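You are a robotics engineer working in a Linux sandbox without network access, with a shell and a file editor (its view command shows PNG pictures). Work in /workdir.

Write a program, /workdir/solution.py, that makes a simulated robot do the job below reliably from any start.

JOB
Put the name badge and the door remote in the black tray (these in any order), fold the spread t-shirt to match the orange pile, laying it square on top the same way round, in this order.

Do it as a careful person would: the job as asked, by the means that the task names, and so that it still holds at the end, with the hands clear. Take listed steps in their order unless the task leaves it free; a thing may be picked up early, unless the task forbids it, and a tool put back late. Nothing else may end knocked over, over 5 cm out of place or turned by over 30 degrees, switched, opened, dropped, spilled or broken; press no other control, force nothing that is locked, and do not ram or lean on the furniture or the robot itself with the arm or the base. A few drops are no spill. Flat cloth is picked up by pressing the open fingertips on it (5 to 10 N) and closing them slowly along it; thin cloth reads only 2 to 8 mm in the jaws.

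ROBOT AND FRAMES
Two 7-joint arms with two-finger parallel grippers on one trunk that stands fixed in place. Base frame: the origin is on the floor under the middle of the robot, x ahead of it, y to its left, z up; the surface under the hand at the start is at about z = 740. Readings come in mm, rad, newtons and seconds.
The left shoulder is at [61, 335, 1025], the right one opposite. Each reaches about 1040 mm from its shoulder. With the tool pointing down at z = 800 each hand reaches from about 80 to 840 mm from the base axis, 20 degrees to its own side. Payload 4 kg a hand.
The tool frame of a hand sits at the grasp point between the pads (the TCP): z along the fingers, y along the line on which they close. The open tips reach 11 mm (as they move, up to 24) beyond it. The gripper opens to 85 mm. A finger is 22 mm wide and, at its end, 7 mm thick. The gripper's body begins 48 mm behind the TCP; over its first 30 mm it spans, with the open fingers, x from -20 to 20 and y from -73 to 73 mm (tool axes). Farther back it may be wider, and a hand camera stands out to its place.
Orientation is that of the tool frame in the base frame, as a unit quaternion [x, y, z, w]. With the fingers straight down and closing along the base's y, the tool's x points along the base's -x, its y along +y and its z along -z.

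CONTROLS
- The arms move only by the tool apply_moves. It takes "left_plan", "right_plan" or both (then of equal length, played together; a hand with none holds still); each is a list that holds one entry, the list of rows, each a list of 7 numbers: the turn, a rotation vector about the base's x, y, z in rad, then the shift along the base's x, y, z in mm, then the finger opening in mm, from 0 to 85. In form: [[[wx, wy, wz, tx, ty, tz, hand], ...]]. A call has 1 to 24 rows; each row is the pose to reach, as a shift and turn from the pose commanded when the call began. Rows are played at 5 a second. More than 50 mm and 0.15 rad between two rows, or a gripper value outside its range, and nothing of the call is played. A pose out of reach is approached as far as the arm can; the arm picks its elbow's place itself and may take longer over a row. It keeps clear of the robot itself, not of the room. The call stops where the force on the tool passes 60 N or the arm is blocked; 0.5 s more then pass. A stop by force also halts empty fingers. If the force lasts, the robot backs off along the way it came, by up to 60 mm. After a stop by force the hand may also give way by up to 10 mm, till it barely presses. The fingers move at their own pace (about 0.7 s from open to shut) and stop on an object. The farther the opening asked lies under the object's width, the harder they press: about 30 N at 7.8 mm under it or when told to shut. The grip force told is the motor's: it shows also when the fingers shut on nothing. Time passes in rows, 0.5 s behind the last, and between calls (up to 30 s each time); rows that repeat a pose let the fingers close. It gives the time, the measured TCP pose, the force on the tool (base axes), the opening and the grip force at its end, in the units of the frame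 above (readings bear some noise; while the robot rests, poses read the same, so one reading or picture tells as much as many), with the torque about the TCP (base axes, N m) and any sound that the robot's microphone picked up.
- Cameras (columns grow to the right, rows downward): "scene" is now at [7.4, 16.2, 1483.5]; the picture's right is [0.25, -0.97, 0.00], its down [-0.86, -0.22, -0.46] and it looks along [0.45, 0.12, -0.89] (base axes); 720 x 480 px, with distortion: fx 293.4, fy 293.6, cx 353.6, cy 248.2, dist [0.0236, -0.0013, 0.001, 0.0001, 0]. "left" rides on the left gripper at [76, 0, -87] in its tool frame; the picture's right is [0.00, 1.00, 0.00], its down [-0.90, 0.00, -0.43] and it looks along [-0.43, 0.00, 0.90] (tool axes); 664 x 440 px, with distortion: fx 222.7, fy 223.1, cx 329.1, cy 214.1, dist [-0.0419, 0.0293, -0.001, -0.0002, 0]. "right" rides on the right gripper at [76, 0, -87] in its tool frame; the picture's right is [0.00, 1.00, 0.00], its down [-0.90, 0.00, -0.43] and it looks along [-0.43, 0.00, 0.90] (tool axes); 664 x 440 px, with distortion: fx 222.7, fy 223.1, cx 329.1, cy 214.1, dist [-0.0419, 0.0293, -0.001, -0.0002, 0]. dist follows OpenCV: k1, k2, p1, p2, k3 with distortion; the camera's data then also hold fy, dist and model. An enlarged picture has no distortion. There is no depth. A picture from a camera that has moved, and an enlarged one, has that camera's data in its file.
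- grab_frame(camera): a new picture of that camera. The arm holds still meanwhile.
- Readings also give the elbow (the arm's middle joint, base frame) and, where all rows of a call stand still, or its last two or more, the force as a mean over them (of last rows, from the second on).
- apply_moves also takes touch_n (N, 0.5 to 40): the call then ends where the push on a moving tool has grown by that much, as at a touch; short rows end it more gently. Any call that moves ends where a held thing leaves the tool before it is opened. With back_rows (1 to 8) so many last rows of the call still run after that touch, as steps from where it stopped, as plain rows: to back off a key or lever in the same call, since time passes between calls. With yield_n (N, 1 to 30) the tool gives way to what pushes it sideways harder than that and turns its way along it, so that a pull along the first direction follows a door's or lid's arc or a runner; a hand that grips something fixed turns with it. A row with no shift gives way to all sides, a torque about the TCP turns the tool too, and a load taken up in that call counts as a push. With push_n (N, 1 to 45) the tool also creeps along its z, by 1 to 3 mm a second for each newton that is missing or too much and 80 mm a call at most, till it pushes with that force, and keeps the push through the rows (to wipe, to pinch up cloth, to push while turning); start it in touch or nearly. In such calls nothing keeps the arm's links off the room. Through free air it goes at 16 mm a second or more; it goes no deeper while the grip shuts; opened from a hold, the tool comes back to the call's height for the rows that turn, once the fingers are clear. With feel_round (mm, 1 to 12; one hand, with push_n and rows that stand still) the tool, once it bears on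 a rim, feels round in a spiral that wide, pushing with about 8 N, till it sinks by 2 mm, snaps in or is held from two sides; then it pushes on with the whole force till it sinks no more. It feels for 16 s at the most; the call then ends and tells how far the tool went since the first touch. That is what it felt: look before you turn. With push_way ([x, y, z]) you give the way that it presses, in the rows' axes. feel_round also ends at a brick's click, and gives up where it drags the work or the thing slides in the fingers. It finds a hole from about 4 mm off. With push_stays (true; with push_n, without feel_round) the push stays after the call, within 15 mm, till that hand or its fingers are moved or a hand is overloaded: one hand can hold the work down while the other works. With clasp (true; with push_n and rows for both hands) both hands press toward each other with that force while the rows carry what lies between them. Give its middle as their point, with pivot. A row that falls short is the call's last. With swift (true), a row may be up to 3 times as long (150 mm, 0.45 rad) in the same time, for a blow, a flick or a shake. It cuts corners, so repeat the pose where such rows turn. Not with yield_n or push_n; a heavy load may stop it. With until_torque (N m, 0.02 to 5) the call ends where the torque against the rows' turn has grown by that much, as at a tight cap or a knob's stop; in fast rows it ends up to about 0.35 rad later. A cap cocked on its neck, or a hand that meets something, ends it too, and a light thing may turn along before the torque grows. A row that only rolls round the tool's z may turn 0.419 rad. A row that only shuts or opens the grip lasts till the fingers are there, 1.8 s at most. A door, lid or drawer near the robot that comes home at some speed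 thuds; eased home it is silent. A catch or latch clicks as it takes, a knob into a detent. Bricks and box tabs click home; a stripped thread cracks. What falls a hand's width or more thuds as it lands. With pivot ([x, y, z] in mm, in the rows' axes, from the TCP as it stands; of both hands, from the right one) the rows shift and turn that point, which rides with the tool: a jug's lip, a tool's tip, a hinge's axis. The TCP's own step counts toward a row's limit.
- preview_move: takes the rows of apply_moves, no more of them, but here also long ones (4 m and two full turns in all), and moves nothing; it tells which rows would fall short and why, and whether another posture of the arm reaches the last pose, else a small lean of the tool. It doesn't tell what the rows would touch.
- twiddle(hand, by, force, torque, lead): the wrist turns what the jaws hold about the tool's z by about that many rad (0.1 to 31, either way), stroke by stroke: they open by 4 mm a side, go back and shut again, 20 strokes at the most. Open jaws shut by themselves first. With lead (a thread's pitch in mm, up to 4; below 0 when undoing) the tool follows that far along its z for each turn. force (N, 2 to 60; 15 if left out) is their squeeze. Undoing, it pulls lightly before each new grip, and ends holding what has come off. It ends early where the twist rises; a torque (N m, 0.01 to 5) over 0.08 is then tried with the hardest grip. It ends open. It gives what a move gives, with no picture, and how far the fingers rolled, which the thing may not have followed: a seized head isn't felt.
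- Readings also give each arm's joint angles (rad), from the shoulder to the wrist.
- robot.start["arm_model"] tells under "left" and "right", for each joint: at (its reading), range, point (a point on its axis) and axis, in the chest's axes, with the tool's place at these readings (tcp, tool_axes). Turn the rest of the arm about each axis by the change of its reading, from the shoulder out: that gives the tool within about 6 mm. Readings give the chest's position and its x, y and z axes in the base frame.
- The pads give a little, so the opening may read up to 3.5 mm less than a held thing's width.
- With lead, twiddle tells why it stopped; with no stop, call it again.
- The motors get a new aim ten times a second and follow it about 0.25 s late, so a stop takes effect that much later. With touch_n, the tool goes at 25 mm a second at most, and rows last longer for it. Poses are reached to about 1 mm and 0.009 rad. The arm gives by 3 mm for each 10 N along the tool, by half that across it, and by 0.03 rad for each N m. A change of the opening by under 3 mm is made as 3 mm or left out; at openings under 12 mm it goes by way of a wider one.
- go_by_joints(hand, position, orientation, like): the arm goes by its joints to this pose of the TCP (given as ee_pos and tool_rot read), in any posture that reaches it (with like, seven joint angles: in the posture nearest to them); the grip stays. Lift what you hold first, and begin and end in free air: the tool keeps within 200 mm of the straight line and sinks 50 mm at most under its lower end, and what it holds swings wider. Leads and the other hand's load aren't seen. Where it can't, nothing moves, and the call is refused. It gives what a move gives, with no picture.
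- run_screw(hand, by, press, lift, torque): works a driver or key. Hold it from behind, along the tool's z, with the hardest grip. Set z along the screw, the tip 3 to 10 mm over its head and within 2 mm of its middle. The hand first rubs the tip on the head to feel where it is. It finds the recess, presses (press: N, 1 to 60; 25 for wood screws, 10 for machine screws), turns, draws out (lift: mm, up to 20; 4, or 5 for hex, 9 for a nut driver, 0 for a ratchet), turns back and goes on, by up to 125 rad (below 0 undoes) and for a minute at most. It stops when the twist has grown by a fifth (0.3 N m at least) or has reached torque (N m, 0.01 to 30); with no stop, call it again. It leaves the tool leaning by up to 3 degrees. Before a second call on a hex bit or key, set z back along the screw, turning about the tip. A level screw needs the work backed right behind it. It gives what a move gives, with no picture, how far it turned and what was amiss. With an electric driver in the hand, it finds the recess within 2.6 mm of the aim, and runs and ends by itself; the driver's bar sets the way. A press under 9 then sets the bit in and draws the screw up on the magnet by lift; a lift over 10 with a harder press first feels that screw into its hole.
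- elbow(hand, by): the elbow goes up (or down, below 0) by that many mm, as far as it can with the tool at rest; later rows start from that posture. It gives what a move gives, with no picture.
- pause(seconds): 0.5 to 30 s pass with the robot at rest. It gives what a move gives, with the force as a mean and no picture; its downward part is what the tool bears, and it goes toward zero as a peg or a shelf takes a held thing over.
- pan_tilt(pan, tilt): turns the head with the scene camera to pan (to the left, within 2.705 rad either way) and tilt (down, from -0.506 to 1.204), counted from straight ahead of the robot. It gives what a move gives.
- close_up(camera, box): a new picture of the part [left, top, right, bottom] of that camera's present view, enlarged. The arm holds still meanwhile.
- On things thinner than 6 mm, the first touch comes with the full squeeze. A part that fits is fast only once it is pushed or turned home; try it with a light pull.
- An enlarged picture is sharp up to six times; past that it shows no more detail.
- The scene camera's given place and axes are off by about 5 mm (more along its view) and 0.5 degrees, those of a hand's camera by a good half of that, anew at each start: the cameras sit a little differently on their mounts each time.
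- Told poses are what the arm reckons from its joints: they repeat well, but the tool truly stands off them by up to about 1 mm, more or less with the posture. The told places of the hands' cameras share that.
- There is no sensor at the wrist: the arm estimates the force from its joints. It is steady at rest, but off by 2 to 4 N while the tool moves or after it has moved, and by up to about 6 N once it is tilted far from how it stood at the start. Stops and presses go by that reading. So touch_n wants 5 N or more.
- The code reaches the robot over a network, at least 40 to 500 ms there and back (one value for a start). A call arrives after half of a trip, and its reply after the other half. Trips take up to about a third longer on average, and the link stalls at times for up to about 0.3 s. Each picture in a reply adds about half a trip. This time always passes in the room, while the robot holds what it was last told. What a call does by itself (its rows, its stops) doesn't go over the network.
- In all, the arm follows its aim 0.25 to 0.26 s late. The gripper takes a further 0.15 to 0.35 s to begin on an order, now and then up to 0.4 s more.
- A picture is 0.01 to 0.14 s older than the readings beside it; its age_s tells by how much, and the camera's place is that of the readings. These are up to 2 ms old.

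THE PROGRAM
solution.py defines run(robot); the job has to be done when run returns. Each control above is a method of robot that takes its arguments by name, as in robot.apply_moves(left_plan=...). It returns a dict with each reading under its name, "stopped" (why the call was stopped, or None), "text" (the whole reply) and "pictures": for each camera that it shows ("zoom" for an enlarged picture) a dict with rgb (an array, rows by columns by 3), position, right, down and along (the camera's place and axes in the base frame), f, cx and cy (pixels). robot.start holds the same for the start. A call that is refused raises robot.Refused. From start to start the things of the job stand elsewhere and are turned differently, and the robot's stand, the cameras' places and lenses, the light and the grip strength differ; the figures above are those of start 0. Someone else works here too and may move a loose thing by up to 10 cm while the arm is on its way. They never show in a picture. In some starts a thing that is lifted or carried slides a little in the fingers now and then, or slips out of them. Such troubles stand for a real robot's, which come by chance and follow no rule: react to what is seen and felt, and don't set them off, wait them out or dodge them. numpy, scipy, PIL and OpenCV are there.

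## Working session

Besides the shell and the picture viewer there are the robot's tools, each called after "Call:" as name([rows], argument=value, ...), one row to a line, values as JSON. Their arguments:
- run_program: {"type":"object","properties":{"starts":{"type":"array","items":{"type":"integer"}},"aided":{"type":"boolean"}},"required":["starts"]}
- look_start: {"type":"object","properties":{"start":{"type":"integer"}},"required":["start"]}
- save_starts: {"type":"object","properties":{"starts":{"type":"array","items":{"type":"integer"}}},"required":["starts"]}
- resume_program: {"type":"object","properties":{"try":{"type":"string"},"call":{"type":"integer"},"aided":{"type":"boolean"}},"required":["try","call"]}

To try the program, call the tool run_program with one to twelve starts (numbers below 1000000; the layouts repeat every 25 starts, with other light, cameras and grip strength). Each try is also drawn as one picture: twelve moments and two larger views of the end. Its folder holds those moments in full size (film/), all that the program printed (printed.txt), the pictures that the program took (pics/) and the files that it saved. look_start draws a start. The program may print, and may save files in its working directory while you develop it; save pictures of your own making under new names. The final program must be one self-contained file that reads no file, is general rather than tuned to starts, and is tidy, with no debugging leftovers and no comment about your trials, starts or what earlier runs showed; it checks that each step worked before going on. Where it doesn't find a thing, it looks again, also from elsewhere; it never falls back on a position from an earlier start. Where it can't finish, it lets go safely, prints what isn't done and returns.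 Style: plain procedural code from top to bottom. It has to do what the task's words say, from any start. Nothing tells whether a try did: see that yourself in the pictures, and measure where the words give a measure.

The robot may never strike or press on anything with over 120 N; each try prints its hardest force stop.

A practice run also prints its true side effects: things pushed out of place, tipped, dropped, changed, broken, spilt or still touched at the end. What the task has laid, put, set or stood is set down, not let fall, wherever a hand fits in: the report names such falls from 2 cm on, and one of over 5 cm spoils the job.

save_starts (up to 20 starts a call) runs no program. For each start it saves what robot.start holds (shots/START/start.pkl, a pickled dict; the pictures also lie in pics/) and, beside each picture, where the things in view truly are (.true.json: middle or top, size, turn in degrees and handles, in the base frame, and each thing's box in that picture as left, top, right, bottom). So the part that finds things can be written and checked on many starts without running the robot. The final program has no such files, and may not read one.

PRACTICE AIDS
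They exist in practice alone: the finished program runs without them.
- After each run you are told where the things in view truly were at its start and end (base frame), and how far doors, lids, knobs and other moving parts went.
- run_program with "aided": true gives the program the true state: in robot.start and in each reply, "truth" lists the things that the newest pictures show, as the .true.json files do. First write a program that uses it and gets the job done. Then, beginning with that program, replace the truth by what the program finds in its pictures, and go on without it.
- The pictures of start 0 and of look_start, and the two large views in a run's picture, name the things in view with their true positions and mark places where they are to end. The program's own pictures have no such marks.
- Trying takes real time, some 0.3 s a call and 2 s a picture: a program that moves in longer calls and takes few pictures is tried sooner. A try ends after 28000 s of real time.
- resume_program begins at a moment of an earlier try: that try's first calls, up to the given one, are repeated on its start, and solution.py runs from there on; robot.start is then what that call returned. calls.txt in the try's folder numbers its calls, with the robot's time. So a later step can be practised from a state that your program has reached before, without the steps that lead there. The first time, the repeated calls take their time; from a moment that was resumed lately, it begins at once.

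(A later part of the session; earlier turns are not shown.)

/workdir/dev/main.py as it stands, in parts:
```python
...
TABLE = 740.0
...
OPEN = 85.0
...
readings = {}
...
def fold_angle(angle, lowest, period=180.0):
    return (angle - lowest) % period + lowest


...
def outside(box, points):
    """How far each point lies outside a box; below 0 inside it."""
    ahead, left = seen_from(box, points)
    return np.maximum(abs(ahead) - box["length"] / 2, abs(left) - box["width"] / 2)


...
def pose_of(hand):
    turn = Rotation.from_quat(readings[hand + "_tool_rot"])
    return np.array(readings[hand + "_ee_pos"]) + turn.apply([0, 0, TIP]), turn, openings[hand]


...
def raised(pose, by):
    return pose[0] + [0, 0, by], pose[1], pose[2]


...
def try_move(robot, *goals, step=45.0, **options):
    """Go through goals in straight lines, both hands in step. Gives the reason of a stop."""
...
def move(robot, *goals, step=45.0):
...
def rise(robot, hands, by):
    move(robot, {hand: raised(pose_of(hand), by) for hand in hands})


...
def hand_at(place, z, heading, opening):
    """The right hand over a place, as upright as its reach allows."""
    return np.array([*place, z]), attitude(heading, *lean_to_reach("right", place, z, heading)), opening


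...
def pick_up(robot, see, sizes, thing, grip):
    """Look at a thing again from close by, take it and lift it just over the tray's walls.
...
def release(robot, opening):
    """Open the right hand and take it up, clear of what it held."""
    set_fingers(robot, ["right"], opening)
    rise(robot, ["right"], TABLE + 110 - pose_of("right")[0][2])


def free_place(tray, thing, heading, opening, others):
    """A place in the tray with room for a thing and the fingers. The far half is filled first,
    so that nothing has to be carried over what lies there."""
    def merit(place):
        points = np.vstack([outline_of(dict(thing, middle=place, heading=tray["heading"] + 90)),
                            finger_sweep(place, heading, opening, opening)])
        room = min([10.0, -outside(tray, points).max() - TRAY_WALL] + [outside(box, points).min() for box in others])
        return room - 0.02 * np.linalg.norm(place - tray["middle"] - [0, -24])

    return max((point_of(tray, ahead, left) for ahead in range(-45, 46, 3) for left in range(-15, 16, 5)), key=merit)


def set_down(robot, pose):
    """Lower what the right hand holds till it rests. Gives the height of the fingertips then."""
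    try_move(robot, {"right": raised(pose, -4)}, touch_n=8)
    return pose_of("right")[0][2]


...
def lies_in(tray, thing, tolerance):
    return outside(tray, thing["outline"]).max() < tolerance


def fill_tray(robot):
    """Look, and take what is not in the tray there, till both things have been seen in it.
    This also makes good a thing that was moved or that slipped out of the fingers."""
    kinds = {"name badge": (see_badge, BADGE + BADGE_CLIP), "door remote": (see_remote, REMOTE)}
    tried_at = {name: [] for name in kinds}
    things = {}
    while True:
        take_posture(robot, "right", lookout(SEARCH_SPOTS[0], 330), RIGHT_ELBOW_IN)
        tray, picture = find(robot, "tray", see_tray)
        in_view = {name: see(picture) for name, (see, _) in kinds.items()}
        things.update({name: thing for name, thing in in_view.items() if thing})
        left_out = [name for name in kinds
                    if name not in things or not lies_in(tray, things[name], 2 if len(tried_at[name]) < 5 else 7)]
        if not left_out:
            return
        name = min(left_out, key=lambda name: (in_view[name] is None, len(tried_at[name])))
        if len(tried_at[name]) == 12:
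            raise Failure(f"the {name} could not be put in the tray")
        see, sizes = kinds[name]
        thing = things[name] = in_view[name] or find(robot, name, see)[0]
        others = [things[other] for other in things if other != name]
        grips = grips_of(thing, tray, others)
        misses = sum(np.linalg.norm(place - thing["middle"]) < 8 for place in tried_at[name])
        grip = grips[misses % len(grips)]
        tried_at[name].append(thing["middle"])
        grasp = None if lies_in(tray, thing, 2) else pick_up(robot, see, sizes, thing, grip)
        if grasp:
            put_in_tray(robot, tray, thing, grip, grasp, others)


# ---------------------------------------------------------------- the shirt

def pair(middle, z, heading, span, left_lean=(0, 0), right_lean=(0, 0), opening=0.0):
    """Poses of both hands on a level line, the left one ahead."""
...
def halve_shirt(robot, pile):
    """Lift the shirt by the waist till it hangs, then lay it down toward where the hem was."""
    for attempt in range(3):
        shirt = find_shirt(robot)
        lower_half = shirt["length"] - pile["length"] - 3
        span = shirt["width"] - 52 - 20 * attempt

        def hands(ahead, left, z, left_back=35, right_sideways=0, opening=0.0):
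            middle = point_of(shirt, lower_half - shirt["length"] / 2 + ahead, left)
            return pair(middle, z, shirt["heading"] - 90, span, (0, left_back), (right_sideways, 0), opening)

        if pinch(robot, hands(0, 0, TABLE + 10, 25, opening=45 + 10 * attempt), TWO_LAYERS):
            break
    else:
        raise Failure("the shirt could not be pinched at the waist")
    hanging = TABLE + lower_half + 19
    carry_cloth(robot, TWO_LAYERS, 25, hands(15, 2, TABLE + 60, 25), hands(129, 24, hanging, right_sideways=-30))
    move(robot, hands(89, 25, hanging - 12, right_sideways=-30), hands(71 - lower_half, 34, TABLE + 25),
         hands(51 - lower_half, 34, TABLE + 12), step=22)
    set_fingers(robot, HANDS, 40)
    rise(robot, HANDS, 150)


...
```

Call:
run_program(starts=[36,37,38,39,40,41,42,43,44,45,46,47], aided=true)

```text
start 36: the program ran to its end; ended at 90 s after 44 calls; force stops 0; side effects: name badge was let fall 4 cm into its place; picture: runs/018_start36/film.png
truly, at the start (base frame, mm): name badge middle [655.0, -208.0, 746.0], turned -128.0 degrees; black tray top [688.0, -388.0, 744.0], turned -87.0 degrees; door remote middle [758.0, -235.0, 748.0], turned -38.0 degrees; orange t-shirt middle [592.0, 205.0, 742.0], its own corners (two of the hem, then the upper outer ends) [[353.0, -169.0, 742.0], [850.0, -156.0, 742.0], [949.0, 397.0, 741.0], [225.0, 378.0, 741.0]], the middle of its top edge [583.0, 518.0, 742.0], 100% lying open; folded orange t-shirt middle [406.0, -329.0, 769.0], turned -89.0 degrees; folded orange t-shirt middle [411.0, -323.0, 750.0], turned -91.0 degrees; black tray middle [688.0, -388.0, 754.0], turned -87.0 degrees
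truly, at the end (base frame, mm): name badge middle [688.0, -332.0, 750.0], turned -178.0 degrees; black tray top [690.0, -394.0, 744.0], turned -88.0 degrees; door remote middle [688.0, -423.0, 752.0], turned -1.0 degrees; orange t-shirt middle [592.0, 205.0, 742.0], its own corners (two of the hem, then the upper outer ends) [[353.0, -169.0, 742.0], [850.0, -156.0, 742.0], [949.0, 397.0, 741.0], [225.0, 378.0, 741.0]], the middle of its top edge [583.0, 518.0, 742.0], 100% lying open; black tray middle [690.0, -394.0, 754.0], turned -88.0 degrees; folded orange t-shirt middle [406.0, -329.0, 769.0], turned -89.0 degrees; folded orange t-shirt middle [411.0, -323.0, 750.0], turned -91.0 degrees
drop w30 at -12: [('name', [686.0, -328.0, 750.0], 0)]
drop w34 at -5: [('door', [729.0, -313.0, 776.0], 0)]
The badge and the remote are in the tray, and the shirt is folded on the pile.

start 37: the program ran to its end; ended at 110 s after 57 calls; force stops 0; side effects: none; picture: runs/018_start37/film.png
truly, at the start (base frame, mm): name badge middle [686.0, -231.0, 746.0], turned -118.0 degrees; black tray top [703.0, -376.0, 744.0], turned -90.0 degrees; door remote middle [753.0, -218.0, 748.0], turned -95.0 degrees; orange t-shirt middle [592.0, 205.0, 742.0], its own corners (two of the hem, then the upper outer ends) [[353.0, -168.0, 742.0], [850.0, -155.0, 742.0], [949.0, 397.0, 741.0], [225.0, 378.0, 741.0]], the middle of its top edge [583.0, 519.0, 742.0], 100% lying open; folded orange t-shirt middle [406.0, -329.0, 769.0], turned -89.0 degrees; folded orange t-shirt middle [411.0, -322.0, 750.0], turned -91.0 degrees; black tray middle [703.0, -376.0, 754.0], turned -90.0 degrees
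truly, at the end (base frame, mm): name badge middle [714.0, -399.0, 750.0], turned -179.0 degrees; black tray top [703.0, -376.0, 744.0], turned -90.0 degrees; door remote middle [693.0, -337.0, 752.0], turned -180.0 degrees; orange t-shirt middle [592.0, 205.0, 742.0], its own corners (two of the hem, then the upper outer ends) [[353.0, -168.0, 742.0], [850.0, -155.0, 742.0], [949.0, 397.0, 741.0], [225.0, 378.0, 741.0]], the middle of its top edge [583.0, 519.0, 742.0], 100% lying open; black tray middle [703.0, -376.0, 754.0], turned -90.0 degrees; folded orange t-shirt middle [406.0, -329.0, 769.0], turned -89.0 degrees; folded orange t-shirt middle [411.0, -322.0, 750.0], turned -91.0 degrees
drop w30 at -0: [('name', [684.0, -267.0, 746.0], 0)]
drop w34 at 1: [('door', [734.0, -263.0, 748.0], 0)]
The badge and the remote are in the tray, and the shirt is folded on the pile.

start 38: the program ran to its end; ended at 83 s after 44 calls; force stops 0; side effects: door remote was let fall 3 cm into its place; picture: runs/018_start38/film.png
truly, at the start (base frame, mm): name badge middle [647.0, -209.0, 746.0], turned -119.0 degrees; black tray top [763.0, -373.0, 744.0], turned -84.0 degrees; door remote middle [713.0, -219.0, 748.0], turned -96.0 degrees; orange t-shirt middle [592.0, 205.0, 742.0], its own corners (two of the hem, then the upper outer ends) [[353.0, -169.0, 742.0], [850.0, -156.0, 742.0], [949.0, 397.0, 741.0], [225.0, 378.0, 741.0]], the middle of its top edge [583.0, 518.0, 742.0], 100% lying open; folded orange t-shirt middle [406.0, -329.0, 769.0], turned -89.0 degrees; folded orange t-shirt middle [411.0, -323.0, 750.0], turned -91.0 degrees; black tray middle [763.0, -373.0, 754.0], turned -84.0 degrees
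truly, at the end (base frame, mm): name badge middle [774.0, -397.0, 750.0], turned -174.0 degrees; black tray top [763.0, -373.0, 744.0], turned -84.0 degrees; door remote middle [750.0, -327.0, 752.0], turned 165.0 degrees; orange t-shirt middle [592.0, 205.0, 742.0], its own corners (two of the hem, then the upper outer ends) [[353.0, -169.0, 742.0], [850.0, -156.0, 742.0], [949.0, 397.0, 741.0], [225.0, 378.0, 741.0]], the middle of its top edge [583.0, 518.0, 742.0], 100% lying open; black tray middle [763.0, -373.0, 754.0], turned -84.0 degrees; folded orange t-shirt middle [406.0, -329.0, 769.0], turned -89.0 degrees; folded orange t-shirt middle [411.0, -323.0, 750.0], turned -91.0 degrees
drop w30 at 6: [('name', [684.0, -270.0, 746.0], 0)]
drop w34 at -11: [('door', [750.0, -327.0, 752.0], 0)]
The badge and the remote are in the tray, and the shirt is folded on the pile.

start 39: the program ran to its end; ended at 107 s after 57 calls; force stops 0; side effects: none; picture: runs/018_start39/film.png
truly, at the start (base frame, mm): name badge middle [678.0, -205.0, 746.0], turned -104.0 degrees; black tray top [684.0, -375.0, 744.0], turned -87.0 degrees; door remote middle [765.0, -237.0, 748.0], turned -46.0 degrees; orange t-shirt middle [592.0, 205.0, 742.0], its own corners (two of the hem, then the upper outer ends) [[353.0, -169.0, 742.0], [850.0, -156.0, 742.0], [949.0, 397.0, 741.0], [225.0, 378.0, 741.0]], the middle of its top edge [583.0, 518.0, 742.0], 100% lying open; folded orange t-shirt middle [406.0, -329.0, 769.0], turned -89.0 degrees; folded orange t-shirt middle [411.0, -323.0, 750.0], turned -91.0 degrees; black tray middle [684.0, -375.0, 754.0], turned -87.0 degrees
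truly, at the end (base frame, mm): name badge middle [689.0, -400.0, 750.0], turned -177.0 degrees; black tray top [684.0, -375.0, 744.0], turned -87.0 degrees; door remote middle [684.0, -336.0, 752.0], turned 3.0 degrees; orange t-shirt middle [592.0, 205.0, 742.0], its own corners (two of the hem, then the upper outer ends) [[353.0, -169.0, 742.0], [850.0, -156.0, 742.0], [949.0, 397.0, 741.0], [225.0, 378.0, 741.0]], the middle of its top edge [583.0, 518.0, 742.0], 100% lying open; black tray middle [684.0, -375.0, 754.0], turned -87.0 degrees; folded orange t-shirt middle [406.0, -329.0, 769.0], turned -89.0 degrees; folded orange t-shirt middle [411.0, -323.0, 750.0], turned -91.0 degrees
drop w30 at 17: [('name', [665.0, -258.0, 746.0], 0)]
drop w34 at -1: [('door', [775.0, -251.0, 748.0], 180)]
The badge and the remote are in the tray, and the shirt is folded on the pile.

start 40: the program ran to its end; ended at 94 s after 44 calls; force stops 0; side effects: none; picture: runs/018_start40/film.png
truly, at the start (base frame, mm): name badge middle [654.0, -235.0, 746.0], turned -111.0 degrees; black tray top [708.0, -378.0, 744.0], turned -87.0 degrees; door remote middle [759.0, -195.0, 748.0], turned -91.0 degrees; orange t-shirt middle [592.0, 205.0, 742.0], its own corners (two of the hem, then the upper outer ends) [[353.0, -169.0, 742.0], [850.0, -156.0, 742.0], [949.0, 397.0, 741.0], [225.0, 378.0, 741.0]], the middle of its top edge [583.0, 518.0, 742.0], 100% lying open; folded orange t-shirt middle [406.0, -329.0, 769.0], turned -89.0 degrees; folded orange t-shirt middle [411.0, -323.0, 750.0], turned -91.0 degrees; black tray middle [708.0, -378.0, 754.0], turned -87.0 degrees
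truly, at the end (base frame, mm): name badge middle [685.0, -321.0, 750.0], turned -172.0 degrees; black tray top [707.0, -379.0, 744.0], turned -87.0 degrees; door remote middle [700.0, -405.0, 752.0], turned -177.0 degrees; orange t-shirt middle [592.0, 205.0, 742.0], its own corners (two of the hem, then the upper outer ends) [[353.0, -169.0, 742.0], [850.0, -156.0, 742.0], [949.0, 397.0, 741.0], [225.0, 378.0, 741.0]], the middle of its top edge [583.0, 518.0, 742.0], 100% lying open; black tray middle [707.0, -379.0, 754.0], turned -87.0 degrees; folded orange t-shirt middle [406.0, -329.0, 769.0], turned -89.0 degrees; folded orange t-shirt middle [411.0, -323.0, 750.0], turned -91.0 degrees
drop w30 at -12: [('name', [686.0, -320.0, 750.0], 0)]
drop w34 at 16: [('door', [738.0, -264.0, 748.0], 0)]
The badge and the remote are in the tray, and the shirt is folded on the pile.

start 41: the program ran to its end; ended at 294 s after 165 calls; force stops 0; side effects: none; picture: runs/018_start41/film.png
truly, at the start (base frame, mm): name badge middle [646.0, -245.0, 746.0], turned -113.0 degrees; black tray top [682.0, -380.0, 744.0], turned -90.0 degrees; door remote middle [773.0, -203.0, 748.0], turned -84.0 degrees; orange t-shirt middle [592.0, 205.0, 742.0], its own corners (two of the hem, then the upper outer ends) [[353.0, -169.0, 742.0], [850.0, -156.0, 742.0], [949.0, 397.0, 741.0], [225.0, 378.0, 741.0]], the middle of its top edge [583.0, 518.0, 742.0], 100% lying open; folded orange t-shirt middle [406.0, -329.0, 769.0], turned -89.0 degrees; folded orange t-shirt middle [411.0, -323.0, 750.0], turned -91.0 degrees; black tray middle [682.0, -380.0, 754.0], turned -90.0 degrees
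truly, at the end (base frame, mm): name badge middle [630.0, -276.0, 746.0], turned -176.0 degrees; black tray top [682.0, -380.0, 744.0], turned -90.0 degrees; door remote middle [673.0, -408.0, 752.0], turned -178.0 degrees; orange t-shirt middle [592.0, 205.0, 742.0], its own corners (two of the hem, then the upper outer ends) [[353.0, -169.0, 742.0], [850.0, -156.0, 742.0], [949.0, 397.0, 741.0], [225.0, 378.0, 741.0]], the middle of its top edge [583.0, 518.0, 742.0], 100% lying open; black tray middle [682.0, -380.0, 754.0], turned -90.0 degrees; folded orange t-shirt middle [400.0, -329.0, 769.0], turned -89.0 degrees; folded orange t-shirt middle [411.0, -322.0, 750.0], turned -91.0 degrees
drop w30 at 16: [('name', [630.0, -276.0, 746.0], 0)]
drop w34 at 17: [('door', [740.0, -260.0, 748.0], 0)]
Not done: put the badge and the remote in the tray; fold the shirt onto the pile (the name badge could not be put in the tray).

start 42: the program ran to its end; ended at 80 s after 41 calls; force stops 0; side effects: none; picture: runs/018_start42/film.png
truly, at the start (base frame, mm): name badge middle [660.0, -218.0, 746.0], turned -116.0 degrees; black tray top [747.0, -378.0, 744.0], turned -103.0 degrees; door remote middle [746.0, -220.0, 748.0], turned -52.0 degrees; orange t-shirt middle [592.0, 205.0, 742.0], its own corners (two of the hem, then the upper outer ends) [[353.0, -168.0, 742.0], [850.0, -155.0, 742.0], [949.0, 397.0, 741.0], [225.0, 378.0, 741.0]], the middle of its top edge [583.0, 519.0, 742.0], 100% lying open; folded orange t-shirt middle [406.0, -329.0, 769.0], turned -89.0 degrees; folded orange t-shirt middle [411.0, -322.0, 750.0], turned -91.0 degrees; black tray middle [747.0, -378.0, 754.0], turned -103.0 degrees
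truly, at the end (base frame, mm): name badge middle [728.0, -357.0, 750.0], turned 148.0 degrees; black tray top [747.0, -378.0, 744.0], turned -103.0 degrees; door remote middle [766.0, -342.0, 758.0], turned -33.0 degrees; orange t-shirt middle [592.0, 205.0, 742.0], its own corners (two of the hem, then the upper outer ends) [[353.0, -168.0, 742.0], [850.0, -155.0, 742.0], [949.0, 397.0, 741.0], [225.0, 378.0, 741.0]], the middle of its top edge [583.0, 519.0, 742.0], 100% lying open; black tray middle [747.0, -378.0, 754.0], turned -103.0 degrees; folded orange t-shirt middle [406.0, -329.0, 769.0], turned -89.0 degrees; folded orange t-shirt middle [411.0, -322.0, 750.0], turned -91.0 degrees
drop w30 at -11: [('name', [738.0, -342.0, 750.0], 0)]
drop w34 at -7: [('door', [766.0, -342.0, 758.0], 157)]
The badge and the remote are in the tray, and the shirt is folded on the pile.

start 43: the program ran to its end; ended at 111 s after 57 calls; force stops 0; side effects: none; picture: runs/018_start43/film.png
truly, at the start (base frame, mm): name badge middle [697.0, -233.0, 746.0], turned -124.0 degrees; black tray top [710.0, -382.0, 744.0], turned -80.0 degrees; door remote middle [780.0, -229.0, 748.0], turned -103.0 degrees; orange t-shirt middle [592.0, 205.0, 742.0], its own corners (two of the hem, then the upper outer ends) [[353.0, -168.0, 742.0], [850.0, -155.0, 742.0], [949.0, 397.0, 741.0], [225.0, 378.0, 741.0]], the middle of its top edge [583.0, 519.0, 742.0], 100% lying open; folded orange t-shirt middle [406.0, -329.0, 769.0], turned -89.0 degrees; folded orange t-shirt middle [411.0, -322.0, 750.0], turned -91.0 degrees; black tray middle [710.0, -382.0, 754.0], turned -80.0 degrees
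truly, at the end (base frame, mm): name badge middle [720.0, -422.0, 750.0], turned -168.0 degrees; black tray top [710.0, -382.0, 744.0], turned -80.0 degrees; door remote middle [701.0, -362.0, 752.0], turned -168.0 degrees; orange t-shirt middle [592.0, 205.0, 742.0], its own corners (two of the hem, then the upper outer ends) [[353.0, -168.0, 742.0], [850.0, -155.0, 742.0], [949.0, 397.0, 741.0], [225.0, 378.0, 741.0]], the middle of its top edge [583.0, 519.0, 742.0], 100% lying open; black tray middle [710.0, -382.0, 754.0], turned -80.0 degrees; folded orange t-shirt middle [406.0, -329.0, 769.0], turned -89.0 degrees; folded orange t-shirt middle [411.0, -322.0, 750.0], turned -91.0 degrees
drop w30 at 11: [('name', [701.0, -283.0, 746.0], 0)]
drop w34 at 11: [('door', [770.0, -265.0, 748.0], 0)]
The badge and the remote are in the tray, and the shirt is folded on the pile.

start 44: the program ran to its end; ended at 162 s after 79 calls; force stops 0; side effects: none; picture: runs/018_start44/film.png
truly, at the start (base frame, mm): name badge middle [650.0, -200.0, 746.0], turned -84.0 degrees; black tray top [705.0, -381.0, 744.0], turned -96.0 degrees; door remote middle [745.0, -209.0, 748.0], turned -52.0 degrees; orange t-shirt middle [592.0, 205.0, 742.0], its own corners (two of the hem, then the upper outer ends) [[353.0, -169.0, 742.0], [850.0, -156.0, 742.0], [949.0, 397.0, 741.0], [225.0, 378.0, 741.0]], the middle of its top edge [583.0, 518.0, 742.0], 100% lying open; folded orange t-shirt middle [406.0, -329.0, 769.0], turned -89.0 degrees; folded orange t-shirt middle [411.0, -323.0, 750.0], turned -91.0 degrees; black tray middle [705.0, -381.0, 754.0], turned -96.0 degrees
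truly, at the end (base frame, mm): name badge middle [708.0, -368.0, 750.0], turned -5.0 degrees; black tray top [706.0, -383.0, 744.0], turned -96.0 degrees; door remote middle [697.0, -404.0, 761.0], turned -5.0 degrees; orange t-shirt middle [592.0, 205.0, 742.0], its own corners (two of the hem, then the upper outer ends) [[353.0, -169.0, 742.0], [850.0, -156.0, 742.0], [949.0, 397.0, 741.0], [225.0, 378.0, 741.0]], the middle of its top edge [583.0, 518.0, 742.0], 100% lying open; black tray middle [706.0, -383.0, 754.0], turned -96.0 degrees; folded orange t-shirt middle [406.0, -329.0, 769.0], turned -89.0 degrees; folded orange t-shirt middle [411.0, -323.0, 750.0], turned -91.0 degrees
drop w30 at 19: [('name', [659.0, -271.0, 746.0], 0)]
drop w34 at 15: [('door', [736.0, -275.0, 757.0], 90)]
STOP stopped in row 2 (right hand): the held thing left the tool; the commanded pose is now the measured one
STOP stopped in row 2 (right hand): the held thing left the tool; the commanded pose is now the measured one
The badge and the remote are in the tray, and the shirt is folded on the pile.

start 45: the program ran to its end; ended at 117 s after 60 calls; force stops 0; side effects: none; picture: runs/018_start45/film.png
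truly, at the start (base frame, mm): name badge middle [642.0, -222.0, 746.0], turned -115.0 degrees; black tray top [736.0, -375.0, 744.0], turned -91.0 degrees; door remote middle [734.0, -229.0, 748.0], turned -39.0 degrees; orange t-shirt middle [592.0, 205.0, 742.0], its own corners (two of the hem, then the upper outer ends) [[353.0, -168.0, 742.0], [850.0, -155.0, 742.0], [949.0, 397.0, 741.0], [225.0, 378.0, 741.0]], the middle of its top edge [583.0, 519.0, 742.0], 100% lying open; folded orange t-shirt middle [406.0, -329.0, 769.0], turned -89.0 degrees; folded orange t-shirt middle [411.0, -322.0, 750.0], turned -91.0 degrees; black tray middle [736.0, -375.0, 754.0], turned -91.0 degrees
truly, at the end (base frame, mm): name badge middle [741.0, -403.0, 750.0], turned -2.0 degrees; black tray top [737.0, -376.0, 744.0], turned -92.0 degrees; door remote middle [744.0, -359.0, 761.0], turned -1.0 degrees; orange t-shirt middle [592.0, 205.0, 742.0], its own corners (two of the hem, then the upper outer ends) [[353.0, -168.0, 742.0], [850.0, -155.0, 742.0], [949.0, 397.0, 741.0], [225.0, 378.0, 741.0]], the middle of its top edge [583.0, 519.0, 742.0], 100% lying open; black tray middle [737.0, -376.0, 754.0], turned -92.0 degrees; folded orange t-shirt middle [406.0, -329.0, 769.0], turned -89.0 degrees; folded orange t-shirt middle [411.0, -322.0, 750.0], turned -91.0 degrees
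drop w30 at 1: [('name', [660.0, -289.0, 746.0], 0)]
drop w34 at 2: [('door', [740.0, -262.0, 757.0], 90)]
The badge and the remote are in the tray, and the shirt is folded on the pile.

start 46: the program ran to its end; ended at 86 s after 44 calls; force stops 0; side effects: none; picture: runs/018_start46/film.png
truly, at the start (base frame, mm): name badge middle [705.0, -231.0, 746.0], turned -125.0 degrees; black tray top [697.0, -382.0, 744.0], turned -94.0 degrees; door remote middle [772.0, -239.0, 748.0], turned -84.0 degrees; orange t-shirt middle [592.0, 205.0, 742.0], its own corners (two of the hem, then the upper outer ends) [[353.0, -168.0, 742.0], [850.0, -155.0, 742.0], [949.0, 397.0, 741.0], [225.0, 378.0, 741.0]], the middle of its top edge [583.0, 519.0, 742.0], 100% lying open; folded orange t-shirt middle [406.0, -329.0, 769.0], turned -89.0 degrees; folded orange t-shirt middle [411.0, -322.0, 750.0], turned -91.0 degrees; black tray middle [697.0, -382.0, 754.0], turned -94.0 degrees
truly, at the end (base frame, mm): name badge middle [696.0, -326.0, 750.0], turned -178.0 degrees; black tray top [697.0, -382.0, 744.0], turned -94.0 degrees; door remote middle [706.0, -408.0, 752.0], turned 177.0 degrees; orange t-shirt middle [592.0, 205.0, 742.0], its own corners (two of the hem, then the upper outer ends) [[353.0, -168.0, 742.0], [850.0, -155.0, 742.0], [949.0, 397.0, 741.0], [225.0, 378.0, 741.0]], the middle of its top edge [583.0, 519.0, 742.0], 100% lying open; black tray middle [697.0, -382.0, 754.0], turned -94.0 degrees; folded orange t-shirt middle [406.0, -329.0, 769.0], turned -89.0 degrees; folded orange t-shirt middle [411.0, -322.0, 750.0], turned -91.0 degrees
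drop w30 at 2: [('name', [700.0, -303.0, 774.0], 0)]
drop w34 at 10: [('door', [756.0, -278.0, 762.0], 29)]
The badge and the remote are in the tray, and the shirt is folded on the pile.

start 47: the program ran to its end; ended at 110 s after 57 calls; force stops 0; side effects: none; picture: runs/018_start47/film.png
truly, at the start (base frame, mm): name badge middle [652.0, -208.0, 746.0], turned -99.0 degrees; black tray top [700.0, -386.0, 744.0], turned -96.0 degrees; door remote middle [724.0, -200.0, 748.0], turned -56.0 degrees; orange t-shirt middle [592.0, 205.0, 742.0], its own corners (two of the hem, then the upper outer ends) [[353.0, -169.0, 742.0], [850.0, -156.0, 742.0], [949.0, 397.0, 741.0], [225.0, 378.0, 741.0]], the middle of its top edge [583.0, 518.0, 742.0], 100% lying open; folded orange t-shirt middle [406.0, -329.0, 769.0], turned -89.0 degrees; folded orange t-shirt middle [411.0, -323.0, 750.0], turned -91.0 degrees; black tray middle [700.0, -386.0, 754.0], turned -96.0 degrees
truly, at the end (base frame, mm): name badge middle [713.0, -413.0, 750.0], turned 173.0 degrees; black tray top [700.0, -386.0, 744.0], turned -96.0 degrees; door remote middle [709.0, -358.0, 761.0], turned -6.0 degrees; orange t-shirt middle [592.0, 205.0, 742.0], its own corners (two of the hem, then the upper outer ends) [[353.0, -169.0, 742.0], [850.0, -156.0, 742.0], [949.0, 397.0, 741.0], [225.0, 378.0, 741.0]], the middle of its top edge [583.0, 518.0, 742.0], 100% lying open; black tray middle [700.0, -386.0, 754.0], turned -96.0 degrees; folded orange t-shirt middle [406.0, -329.0, 769.0], turned -89.0 degrees; folded orange t-shirt middle [411.0, -323.0, 750.0], turned -91.0 degrees
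drop w30 at 19: [('name', [672.0, -256.0, 746.0], 0)]
drop w34 at 17: [('door', [726.0, -267.0, 757.0], 90)]
The badge and the remote are in the tray, and the shirt is folded on the pile.
```

```bash
cd /workdir && grep -E "see_|pick_up|set_down|carry| w .* g (1[0-9]|2[0-9])|stopped" runs/018_start41/log.txt | cut -c1-90 | sed -n 14,45p; echo; grep -E "see_|pick_up|set_down|carry| w .* g (1[0-9]|2[0-9])|stopped" runs/018_start44/log.txt | cut -c1-90 | sed -n 20,75p; ls runs/018_start41/pics | grep png | head -20; python3 - <<'E'
from PIL import Image
import glob
fs=sorted(glob.glob('/workdir/runs/018_start41/pics/*_right.png'))[5:9]
im=Image.new('RGB',(664*2,440*2))
for i,f in enumerate(fs): im.paste(Image.open(f),((i%2)*664,(i//2)*440))
im.save('/workdir/dev/v.png')
E
```

```text
       r tip [ 773. -203.  745.] goal [ 773. -203.  745.] w 34.0 g 24.1 F [-1.9, 0.4, 0.1]
       r tip [ 773. -204.  786.] goal [ 773. -203.  786.] w 34.0 g 23.5 F [-0.7, 1.3, -1.3
50 carry True
50 pick_up ok
       r tip [ 736. -285.  786.] goal [ 737. -285.  786.] w 34.0 g 24.4 F [-1.7, -0.7, -1.
60 see_tray (681,-384) h91.0 160x120
60 see_badge (628,-277) h3.8 60x30
60 see_remote (738,-261) h15.9 61x37
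64 see_badge (630,-275) h5.2 61x30
68 play 2 {'touch_n': 8} stopped in row 2 (right hand): the force on the tool changed by a
       r tip [ 630. -276.  772.] goal [ 630. -276.  772.] w 0.0 g 18.2 F [-2.5, -0.3, -1.0
74 pick_up None
79 see_tray (681,-384) h91.5 160x120
79 see_badge (629,-276) h3.9 61x30
79 see_remote (738,-261) h16.4 62x37
82 see_remote (739,-261) h15.3 61x36
       r tip [ 748. -258.  745.] goal [ 748. -258.  745.] w 34.0 g 23.9 F [-2.5, 0.2, 0.0]
       r tip [ 748. -258.  787.] goal [ 748. -258.  786.] w 34.0 g 23.3 F [-1.6, 1.4, -0.9
89 carry True
89 pick_up ok
       r tip [ 682. -408.  786.] goal [ 682. -408.  787.] w 34.0 g 23.3 F [-0.7, 1.2, 0.5]
91 carry True
94 play 1 {'touch_n': 8} stopped in row 1 (right hand): the force on the tool changed by a
       r tip [ 681. -408.  750.] goal [ 682. -408.  745.] w 34.0 g 23.5 F [-0.9, 0.1, 1.3]
94 set_down 750
100 see_tray (681,-384) h90.0 160x120
100 see_badge (629,-277) h3.7 61x30
100 see_remote (672,-410) h-0.0 66x38
104 see_badge (630,-276) h4.2 61x30
108 play 2 {'touch_n': 8} stopped in row 2 (right hand): the force on the tool changed by 
       r tip [ 630. -276.  771.] goal [ 630. -276.  771.] w 0.0 g 17.9 F [-3.5, -0.6, -0.9
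114 pick_up None

       r tip [ 668. -269.  759.] goal [ 663. -271.  745.] w 30.1 g 26.3 F [-0.9, 2.6, 20.5
79 play 2  stopped in row 2 (right hand): the held thing left the tool; the commanded pose
79 carry False
82 pick_up None
87 see_tray (706,-380) h85.4 160x120
87 see_badge (653,-274) h40.3 60x30
87 see_remote (742,-269) h32.6 64x21
90 see_remote (734,-273) h30.1 68x21
       r tip [ 742. -269.  746.] goal [ 742. -268.  745.] w 16.1 g 29.4 F [-2.0, -1.5, 3.3
       r tip [ 742. -268.  786.] goal [ 742. -269.  786.] w 16.1 g 29.8 F [-0.4, -0.7, -0.
98 carry True
98 pick_up ok
100 carry True
103 play 1 {'touch_n': 8} stopped in row 1 (right hand): the force on the tool changed by 
       r tip [ 706. -404.  750.] goal [ 705. -404.  745.] w 16.1 g 29.6 F [-0.2, -1.0, 2.0
103 set_down 750
111 see_tray (710,-381) h85.0 160x120
111 see_badge (653,-274) h40.6 60x30
111 see_remote (702,-402) h174.8 68x27
114 see_badge (656,-279) h40.8 59x30
       r tip [ 659. -278.  760.] goal [ 655. -279.  746.] w 29.1 g 26.5 F [-1.1, 0.7, 18.7
124 play 2  stopped in row 2 (right hand): the held thing left the tool; the commanded pos
       r tip [ 655. -280.  782.] goal [ 659. -278.  792.] w 8.1 g 29.1 F [-2.5, -1.1, 3.5]
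124 carry False
127 pick_up None
132 see_tray (706,-381) h84.7 160x120
132 see_badge (653,-276) h41.0 60x30
132 see_remote (703,-403) h174.8 68x27
135 see_badge (655,-280) h41.0 58x30
       r tip [ 655. -281.  786.] goal [ 656. -281.  786.] w 60.1 g 29.7 F [-0.3, -2.6, 0.3
144 carry True
144 pick_up ok
       r tip [ 709. -362.  786.] goal [ 708. -363.  786.] w 60.1 g 29.3 F [-1.9, -1.3, -0.
149 carry True
151 play 1 {'touch_n': 8} stopped in row 1 (right hand): the force on the tool changed by 
151 set_down 749
161 see_tray (708,-381) h83.9 160x120
161 see_badge (710,-368) h175.2 61x38
161 see_remote (703,-402) h175.2 68x28
000_left.png
000_right.png
000_scene.png
007_right.png
010_right.png
019_scene.png
022_right.png
025_right.png
035_scene.png
038_right.png
041_right.png
052_right.png
054_right.png
068_right.png
071_right.png
082_right.png
084_right.png
095_right.png
098_right.png
108_right.png
```

View /workdir/dev/v.png

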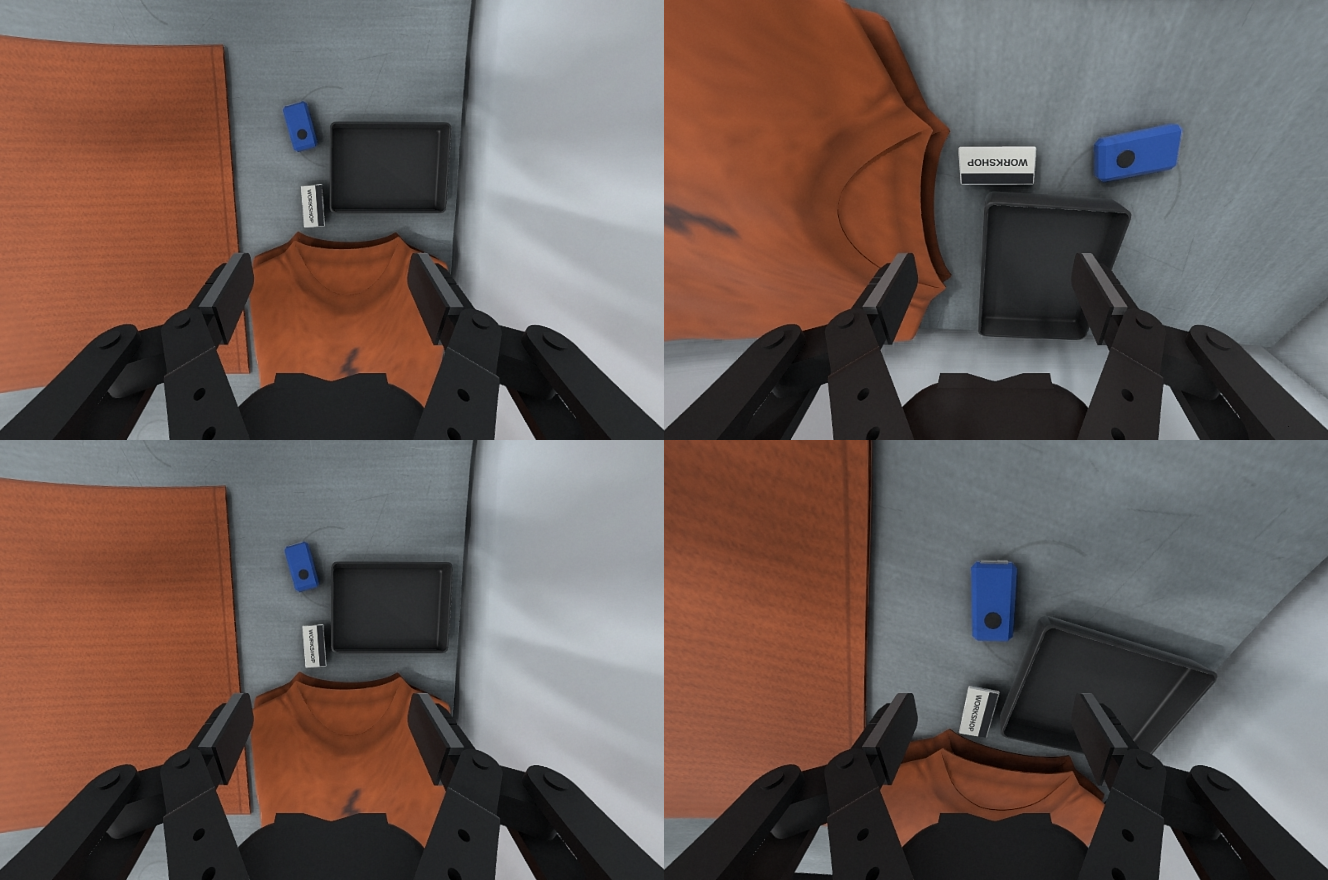

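```bash
cd /workdir && python3 - <<'E'
s=open('dev/main.py').read()
def rep(a,b):
    global s
    assert s.count(a)==1,(a,s.count(a))
    s=s.replace(a,b)
rep('''def free_place(tray''','''def draw_out(robot, thing):
    """Lay the shut fingertips on a thing that is hemmed in and draw it left, to the open table."""
    on_top = hand_at(thing["middle"], TABLE + 6, fold_angle(thing["heading"] + 90, -75), 0)
    move(robot, {"right": raised(on_top, 60)})
    if try_move(robot, {"right": on_top}, touch_n=6):
        place, turn, opening = pose_of("right")
        try_move(robot, {"right": (place + [0, 45, 0], turn, opening)}, step=8, push_n=6, push_way=[0, 0, -1])
    rise(robot, ["right"], 40)
    release(robot, OPEN)


def free_place(tray''')
rep('''        grips = grips_of(thing, tray, others)
        misses = sum(np.linalg.norm(place - thing["middle"]) < 8 for place in tried_at[name])
        grip = grips[misses % len(grips)]
        tried_at[name].append(thing["middle"])
        grasp = None if lies_in(tray, thing, 2) else pick_up(robot, see, sizes, thing, grip)
        if grasp:
            put_in_tray(robot, tray, thing, grip, grasp, others)
''','''        misses = sum(np.linalg.norm(place - thing["middle"]) < 8 for place in tried_at[name])
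        tried_at[name].append(thing["middle"])
        if misses % 3 == 2 and outside(tray, thing["middle"]) > 12:
            draw_out(robot, thing)
        elif not lies_in(tray, thing, 2):
            grips = grips_of(thing, tray, others)
            grip = grips[misses % len(grips)]
            grasp = pick_up(robot, see, sizes, thing, grip)
            if grasp:
                put_in_tray(robot, tray, thing, grip, grasp, others)
''')
open('dev/main.py','w').write(s)
E
cat > dev/tail_wedge.py <<'E'
def fold_shirt(robot):
    pass
_put = put_in_tray
_n = {}
def put_in_tray(robot, tray, thing, grip, grasp, others):
    w = readings["right_width"]
    key = round(w) in (29, 30, 31, 59, 60)
    _n[key] = _n.get(key, 0) + 1
    if _n[key] > 1:
        return _put(robot, tray, thing, grip, grasp, others)
    # set the thing down in the corner between pile and tray
    z = pose_of("right")[0][2]
    y = tray["middle"][1] + 80 + 38
    spot = np.array([630.0, y]) if key else np.array([tray["middle"][0] + 45, y])
    rest = hand_at(spot, TABLE + 5, 0, 0)
    move(robot, {"right": raised(rest, z - rest[0][2])}, step=25)
    set_down(robot, rest)
    release(robot, w + 8)
_grips = grips_of
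_k = {}
def grips_of(thing, tray, others):
    g = _grips(thing, tray, others)
    if outside(tray, thing["middle"]) < 50:
        return [dict(g[0], z=TABLE + 35)]
    return g
E
cat dev/main.py dev/tail_log.py dev/tail_wedge.py > solution.py
```

```text
(no output)
```

Call:
run_program(starts=[41,48,49], aided=true)

```text
start 41: the program ran to its end; ended at 212 s after 115 calls; force stops 0; side effects: none; picture: runs/019_start41/film.png
truly, at the start (base frame, mm): name badge middle [646.0, -245.0, 746.0], turned -113.0 degrees; black tray top [682.0, -380.0, 744.0], turned -90.0 degrees; door remote middle [773.0, -203.0, 748.0], turned -84.0 degrees; orange t-shirt middle [592.0, 205.0, 742.0], its own corners (two of the hem, then the upper outer ends) [[353.0, -169.0, 742.0], [850.0, -156.0, 742.0], [949.0, 397.0, 741.0], [225.0, 378.0, 741.0]], the middle of its top edge [583.0, 518.0, 742.0], 100% lying open; folded orange t-shirt middle [406.0, -329.0, 769.0], turned -89.0 degrees; folded orange t-shirt middle [411.0, -323.0, 750.0], turned -91.0 degrees; black tray middle [682.0, -380.0, 754.0], turned -90.0 degrees
truly, at the end (base frame, mm): name badge middle [683.0, -408.0, 750.0], turned 180.0 degrees; black tray top [682.0, -381.0, 744.0], turned -90.0 degrees; door remote middle [681.0, -348.0, 752.0], turned 180.0 degrees; orange t-shirt middle [592.0, 205.0, 742.0], its own corners (two of the hem, then the upper outer ends) [[353.0, -169.0, 742.0], [850.0, -156.0, 742.0], [949.0, 397.0, 741.0], [225.0, 378.0, 741.0]], the middle of its top edge [583.0, 518.0, 742.0], 100% lying open; black tray middle [682.0, -381.0, 754.0], turned -90.0 degrees; folded orange t-shirt middle [406.0, -329.0, 769.0], turned -89.0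 degrees; folded orange t-shirt middle [411.0, -323.0, 750.0], turned -91.0 degrees
The badge and the remote are in the tray, and the shirt is folded on the pile.

start 48: the program ran to its end; ended at 166 s after 86 calls; force stops 0; side effects: none; picture: runs/019_start48/film.png
truly, at the start (base frame, mm): name badge middle [691.0, -242.0, 746.0], turned -105.0 degrees; black tray top [744.0, -391.0, 744.0], turned -90.0 degrees; door remote middle [777.0, -214.0, 748.0], turned -52.0 degrees; orange t-shirt middle [592.0, 205.0, 742.0], its own corners (two of the hem, then the upper outer ends) [[353.0, -169.0, 742.0], [850.0, -156.0, 742.0], [949.0, 397.0, 741.0], [225.0, 378.0, 741.0]], the middle of its top edge [583.0, 518.0, 742.0], 100% lying open; folded orange t-shirt middle [406.0, -329.0, 769.0], turned -89.0 degrees; folded orange t-shirt middle [411.0, -323.0, 750.0], turned -91.0 degrees; black tray middle [744.0, -391.0, 754.0], turned -90.0 degrees
truly, at the end (base frame, mm): name badge middle [742.0, -419.0, 750.0], turned 179.0 degrees; black tray top [744.0, -391.0, 744.0], turned -90.0 degrees; door remote middle [755.0, -359.0, 752.0], turned -1.0 degrees; orange t-shirt middle [592.0, 205.0, 742.0], its own corners (two of the hem, then the upper outer ends) [[353.0, -169.0, 742.0], [850.0, -156.0, 742.0], [949.0, 397.0, 741.0], [225.0, 378.0, 741.0]], the middle of its top edge [583.0, 518.0, 742.0], 100% lying open; black tray middle [744.0, -391.0, 754.0], turned -90.0 degrees; folded orange t-shirt middle [405.0, -329.0, 769.0], turned -89.0 degrees; folded orange t-shirt middle [411.0, -323.0, 750.0], turned -91.0 degrees
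The badge and the remote are in the tray, and the shirt is folded on the pile.

start 49: the program ran to its end; ended at 216 s after 115 calls; force stops 0; side effects: none; picture: runs/019_start49/film.png
truly, at the start (base frame, mm): name badge middle [678.0, -234.0, 746.0], turned -101.0 degrees; black tray top [699.0, -370.0, 744.0], turned -94.0 degrees; door remote middle [778.0, -202.0, 748.0], turned -56.0 degrees; orange t-shirt middle [592.0, 205.0, 742.0], its own corners (two of the hem, then the upper outer ends) [[353.0, -169.0, 742.0], [850.0, -156.0, 742.0], [949.0, 397.0, 741.0], [225.0, 378.0, 741.0]], the middle of its top edge [583.0, 518.0, 742.0], 100% lying open; folded orange t-shirt middle [406.0, -329.0, 769.0], turned -89.0 degrees; folded orange t-shirt middle [411.0, -323.0, 750.0], turned -91.0 degrees; black tray middle [699.0, -370.0, 754.0], turned -94.0 degrees
truly, at the end (base frame, mm): name badge middle [699.0, -397.0, 750.0], turned 177.0 degrees; black tray top [699.0, -370.0, 744.0], turned -94.0 degrees; door remote middle [686.0, -337.0, 752.0], turned -3.0 degrees; orange t-shirt middle [592.0, 205.0, 742.0], its own corners (two of the hem, then the upper outer ends) [[353.0, -169.0, 742.0], [850.0, -156.0, 742.0], [949.0, 397.0, 741.0], [225.0, 378.0, 741.0]], the middle of its top edge [583.0, 518.0, 742.0], 100% lying open; black tray middle [699.0, -370.0, 754.0], turned -94.0 degrees; folded orange t-shirt middle [406.0, -329.0, 769.0], turned -89.0 degrees; folded orange t-shirt middle [411.0, -323.0, 750.0], turned -91.0 degrees
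The badge and the remote are in the tray, and the shirt is folded on the pile.
```

```bash
cd /workdir && sed -i 's/lower_half = shirt\["length"\] - pile\["length"\] - 3/lower_half = shirt["length"] - pile["length"] - 6/' dev/main.py && cp dev/main.py solution.py && python3 -m pyflakes solution.py 2>&1 | head; awk 'length>120' solution.py | wc -l; cat dev/fin.py
```

```text
python3.13: No module named pyflakes
1
import sys, glob, os; sys.path.insert(0,'/workdir/dev')
from geo import *
# fin.py run : last scene picture (cropped) and the last right-hand picture as a top view, for each start of the run
rows=[]
for d in sorted(glob.glob(f'/workdir/runs/{sys.argv[1]}*')):
    sc=sorted(glob.glob(d+'/pics/*_scene.png'))[-1]; r=sorted(glob.glob(d+'/pics/*_right.png'))[-1]
    a=cv2.resize(cv2.imread(sc)[130:370,410:650],(480,480),interpolation=cv2.INTER_CUBIC)
    b=top(load(r),795,170,650,-560,-80,1.0,False)
    cs=np.array([[-186,-143],[186,-143],[186,143],[-186,143]])@np.array([[np.cos(.0175),np.sin(.0175)],[-np.sin(.0175),np.cos(.0175)]])+[406,-329]
    cv2.polylines(b,[np.array([[-80-y,650-x] for x,y in cs],'i4')],True,(0,255,0),1)
    cv2.putText(a,os.path.basename(d),(5,20),0,.7,(0,255,0),2)
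    rows.append(np.hstack([a,b]))
if len(rows)%2 and len(rows)>1: rows.append(rows[0]*0)
cv2.imwrite('/workdir/dev/v.png',np.vstack([np.hstack(rows[i:i+2]) for i in range(0,len(rows),2)]))
```

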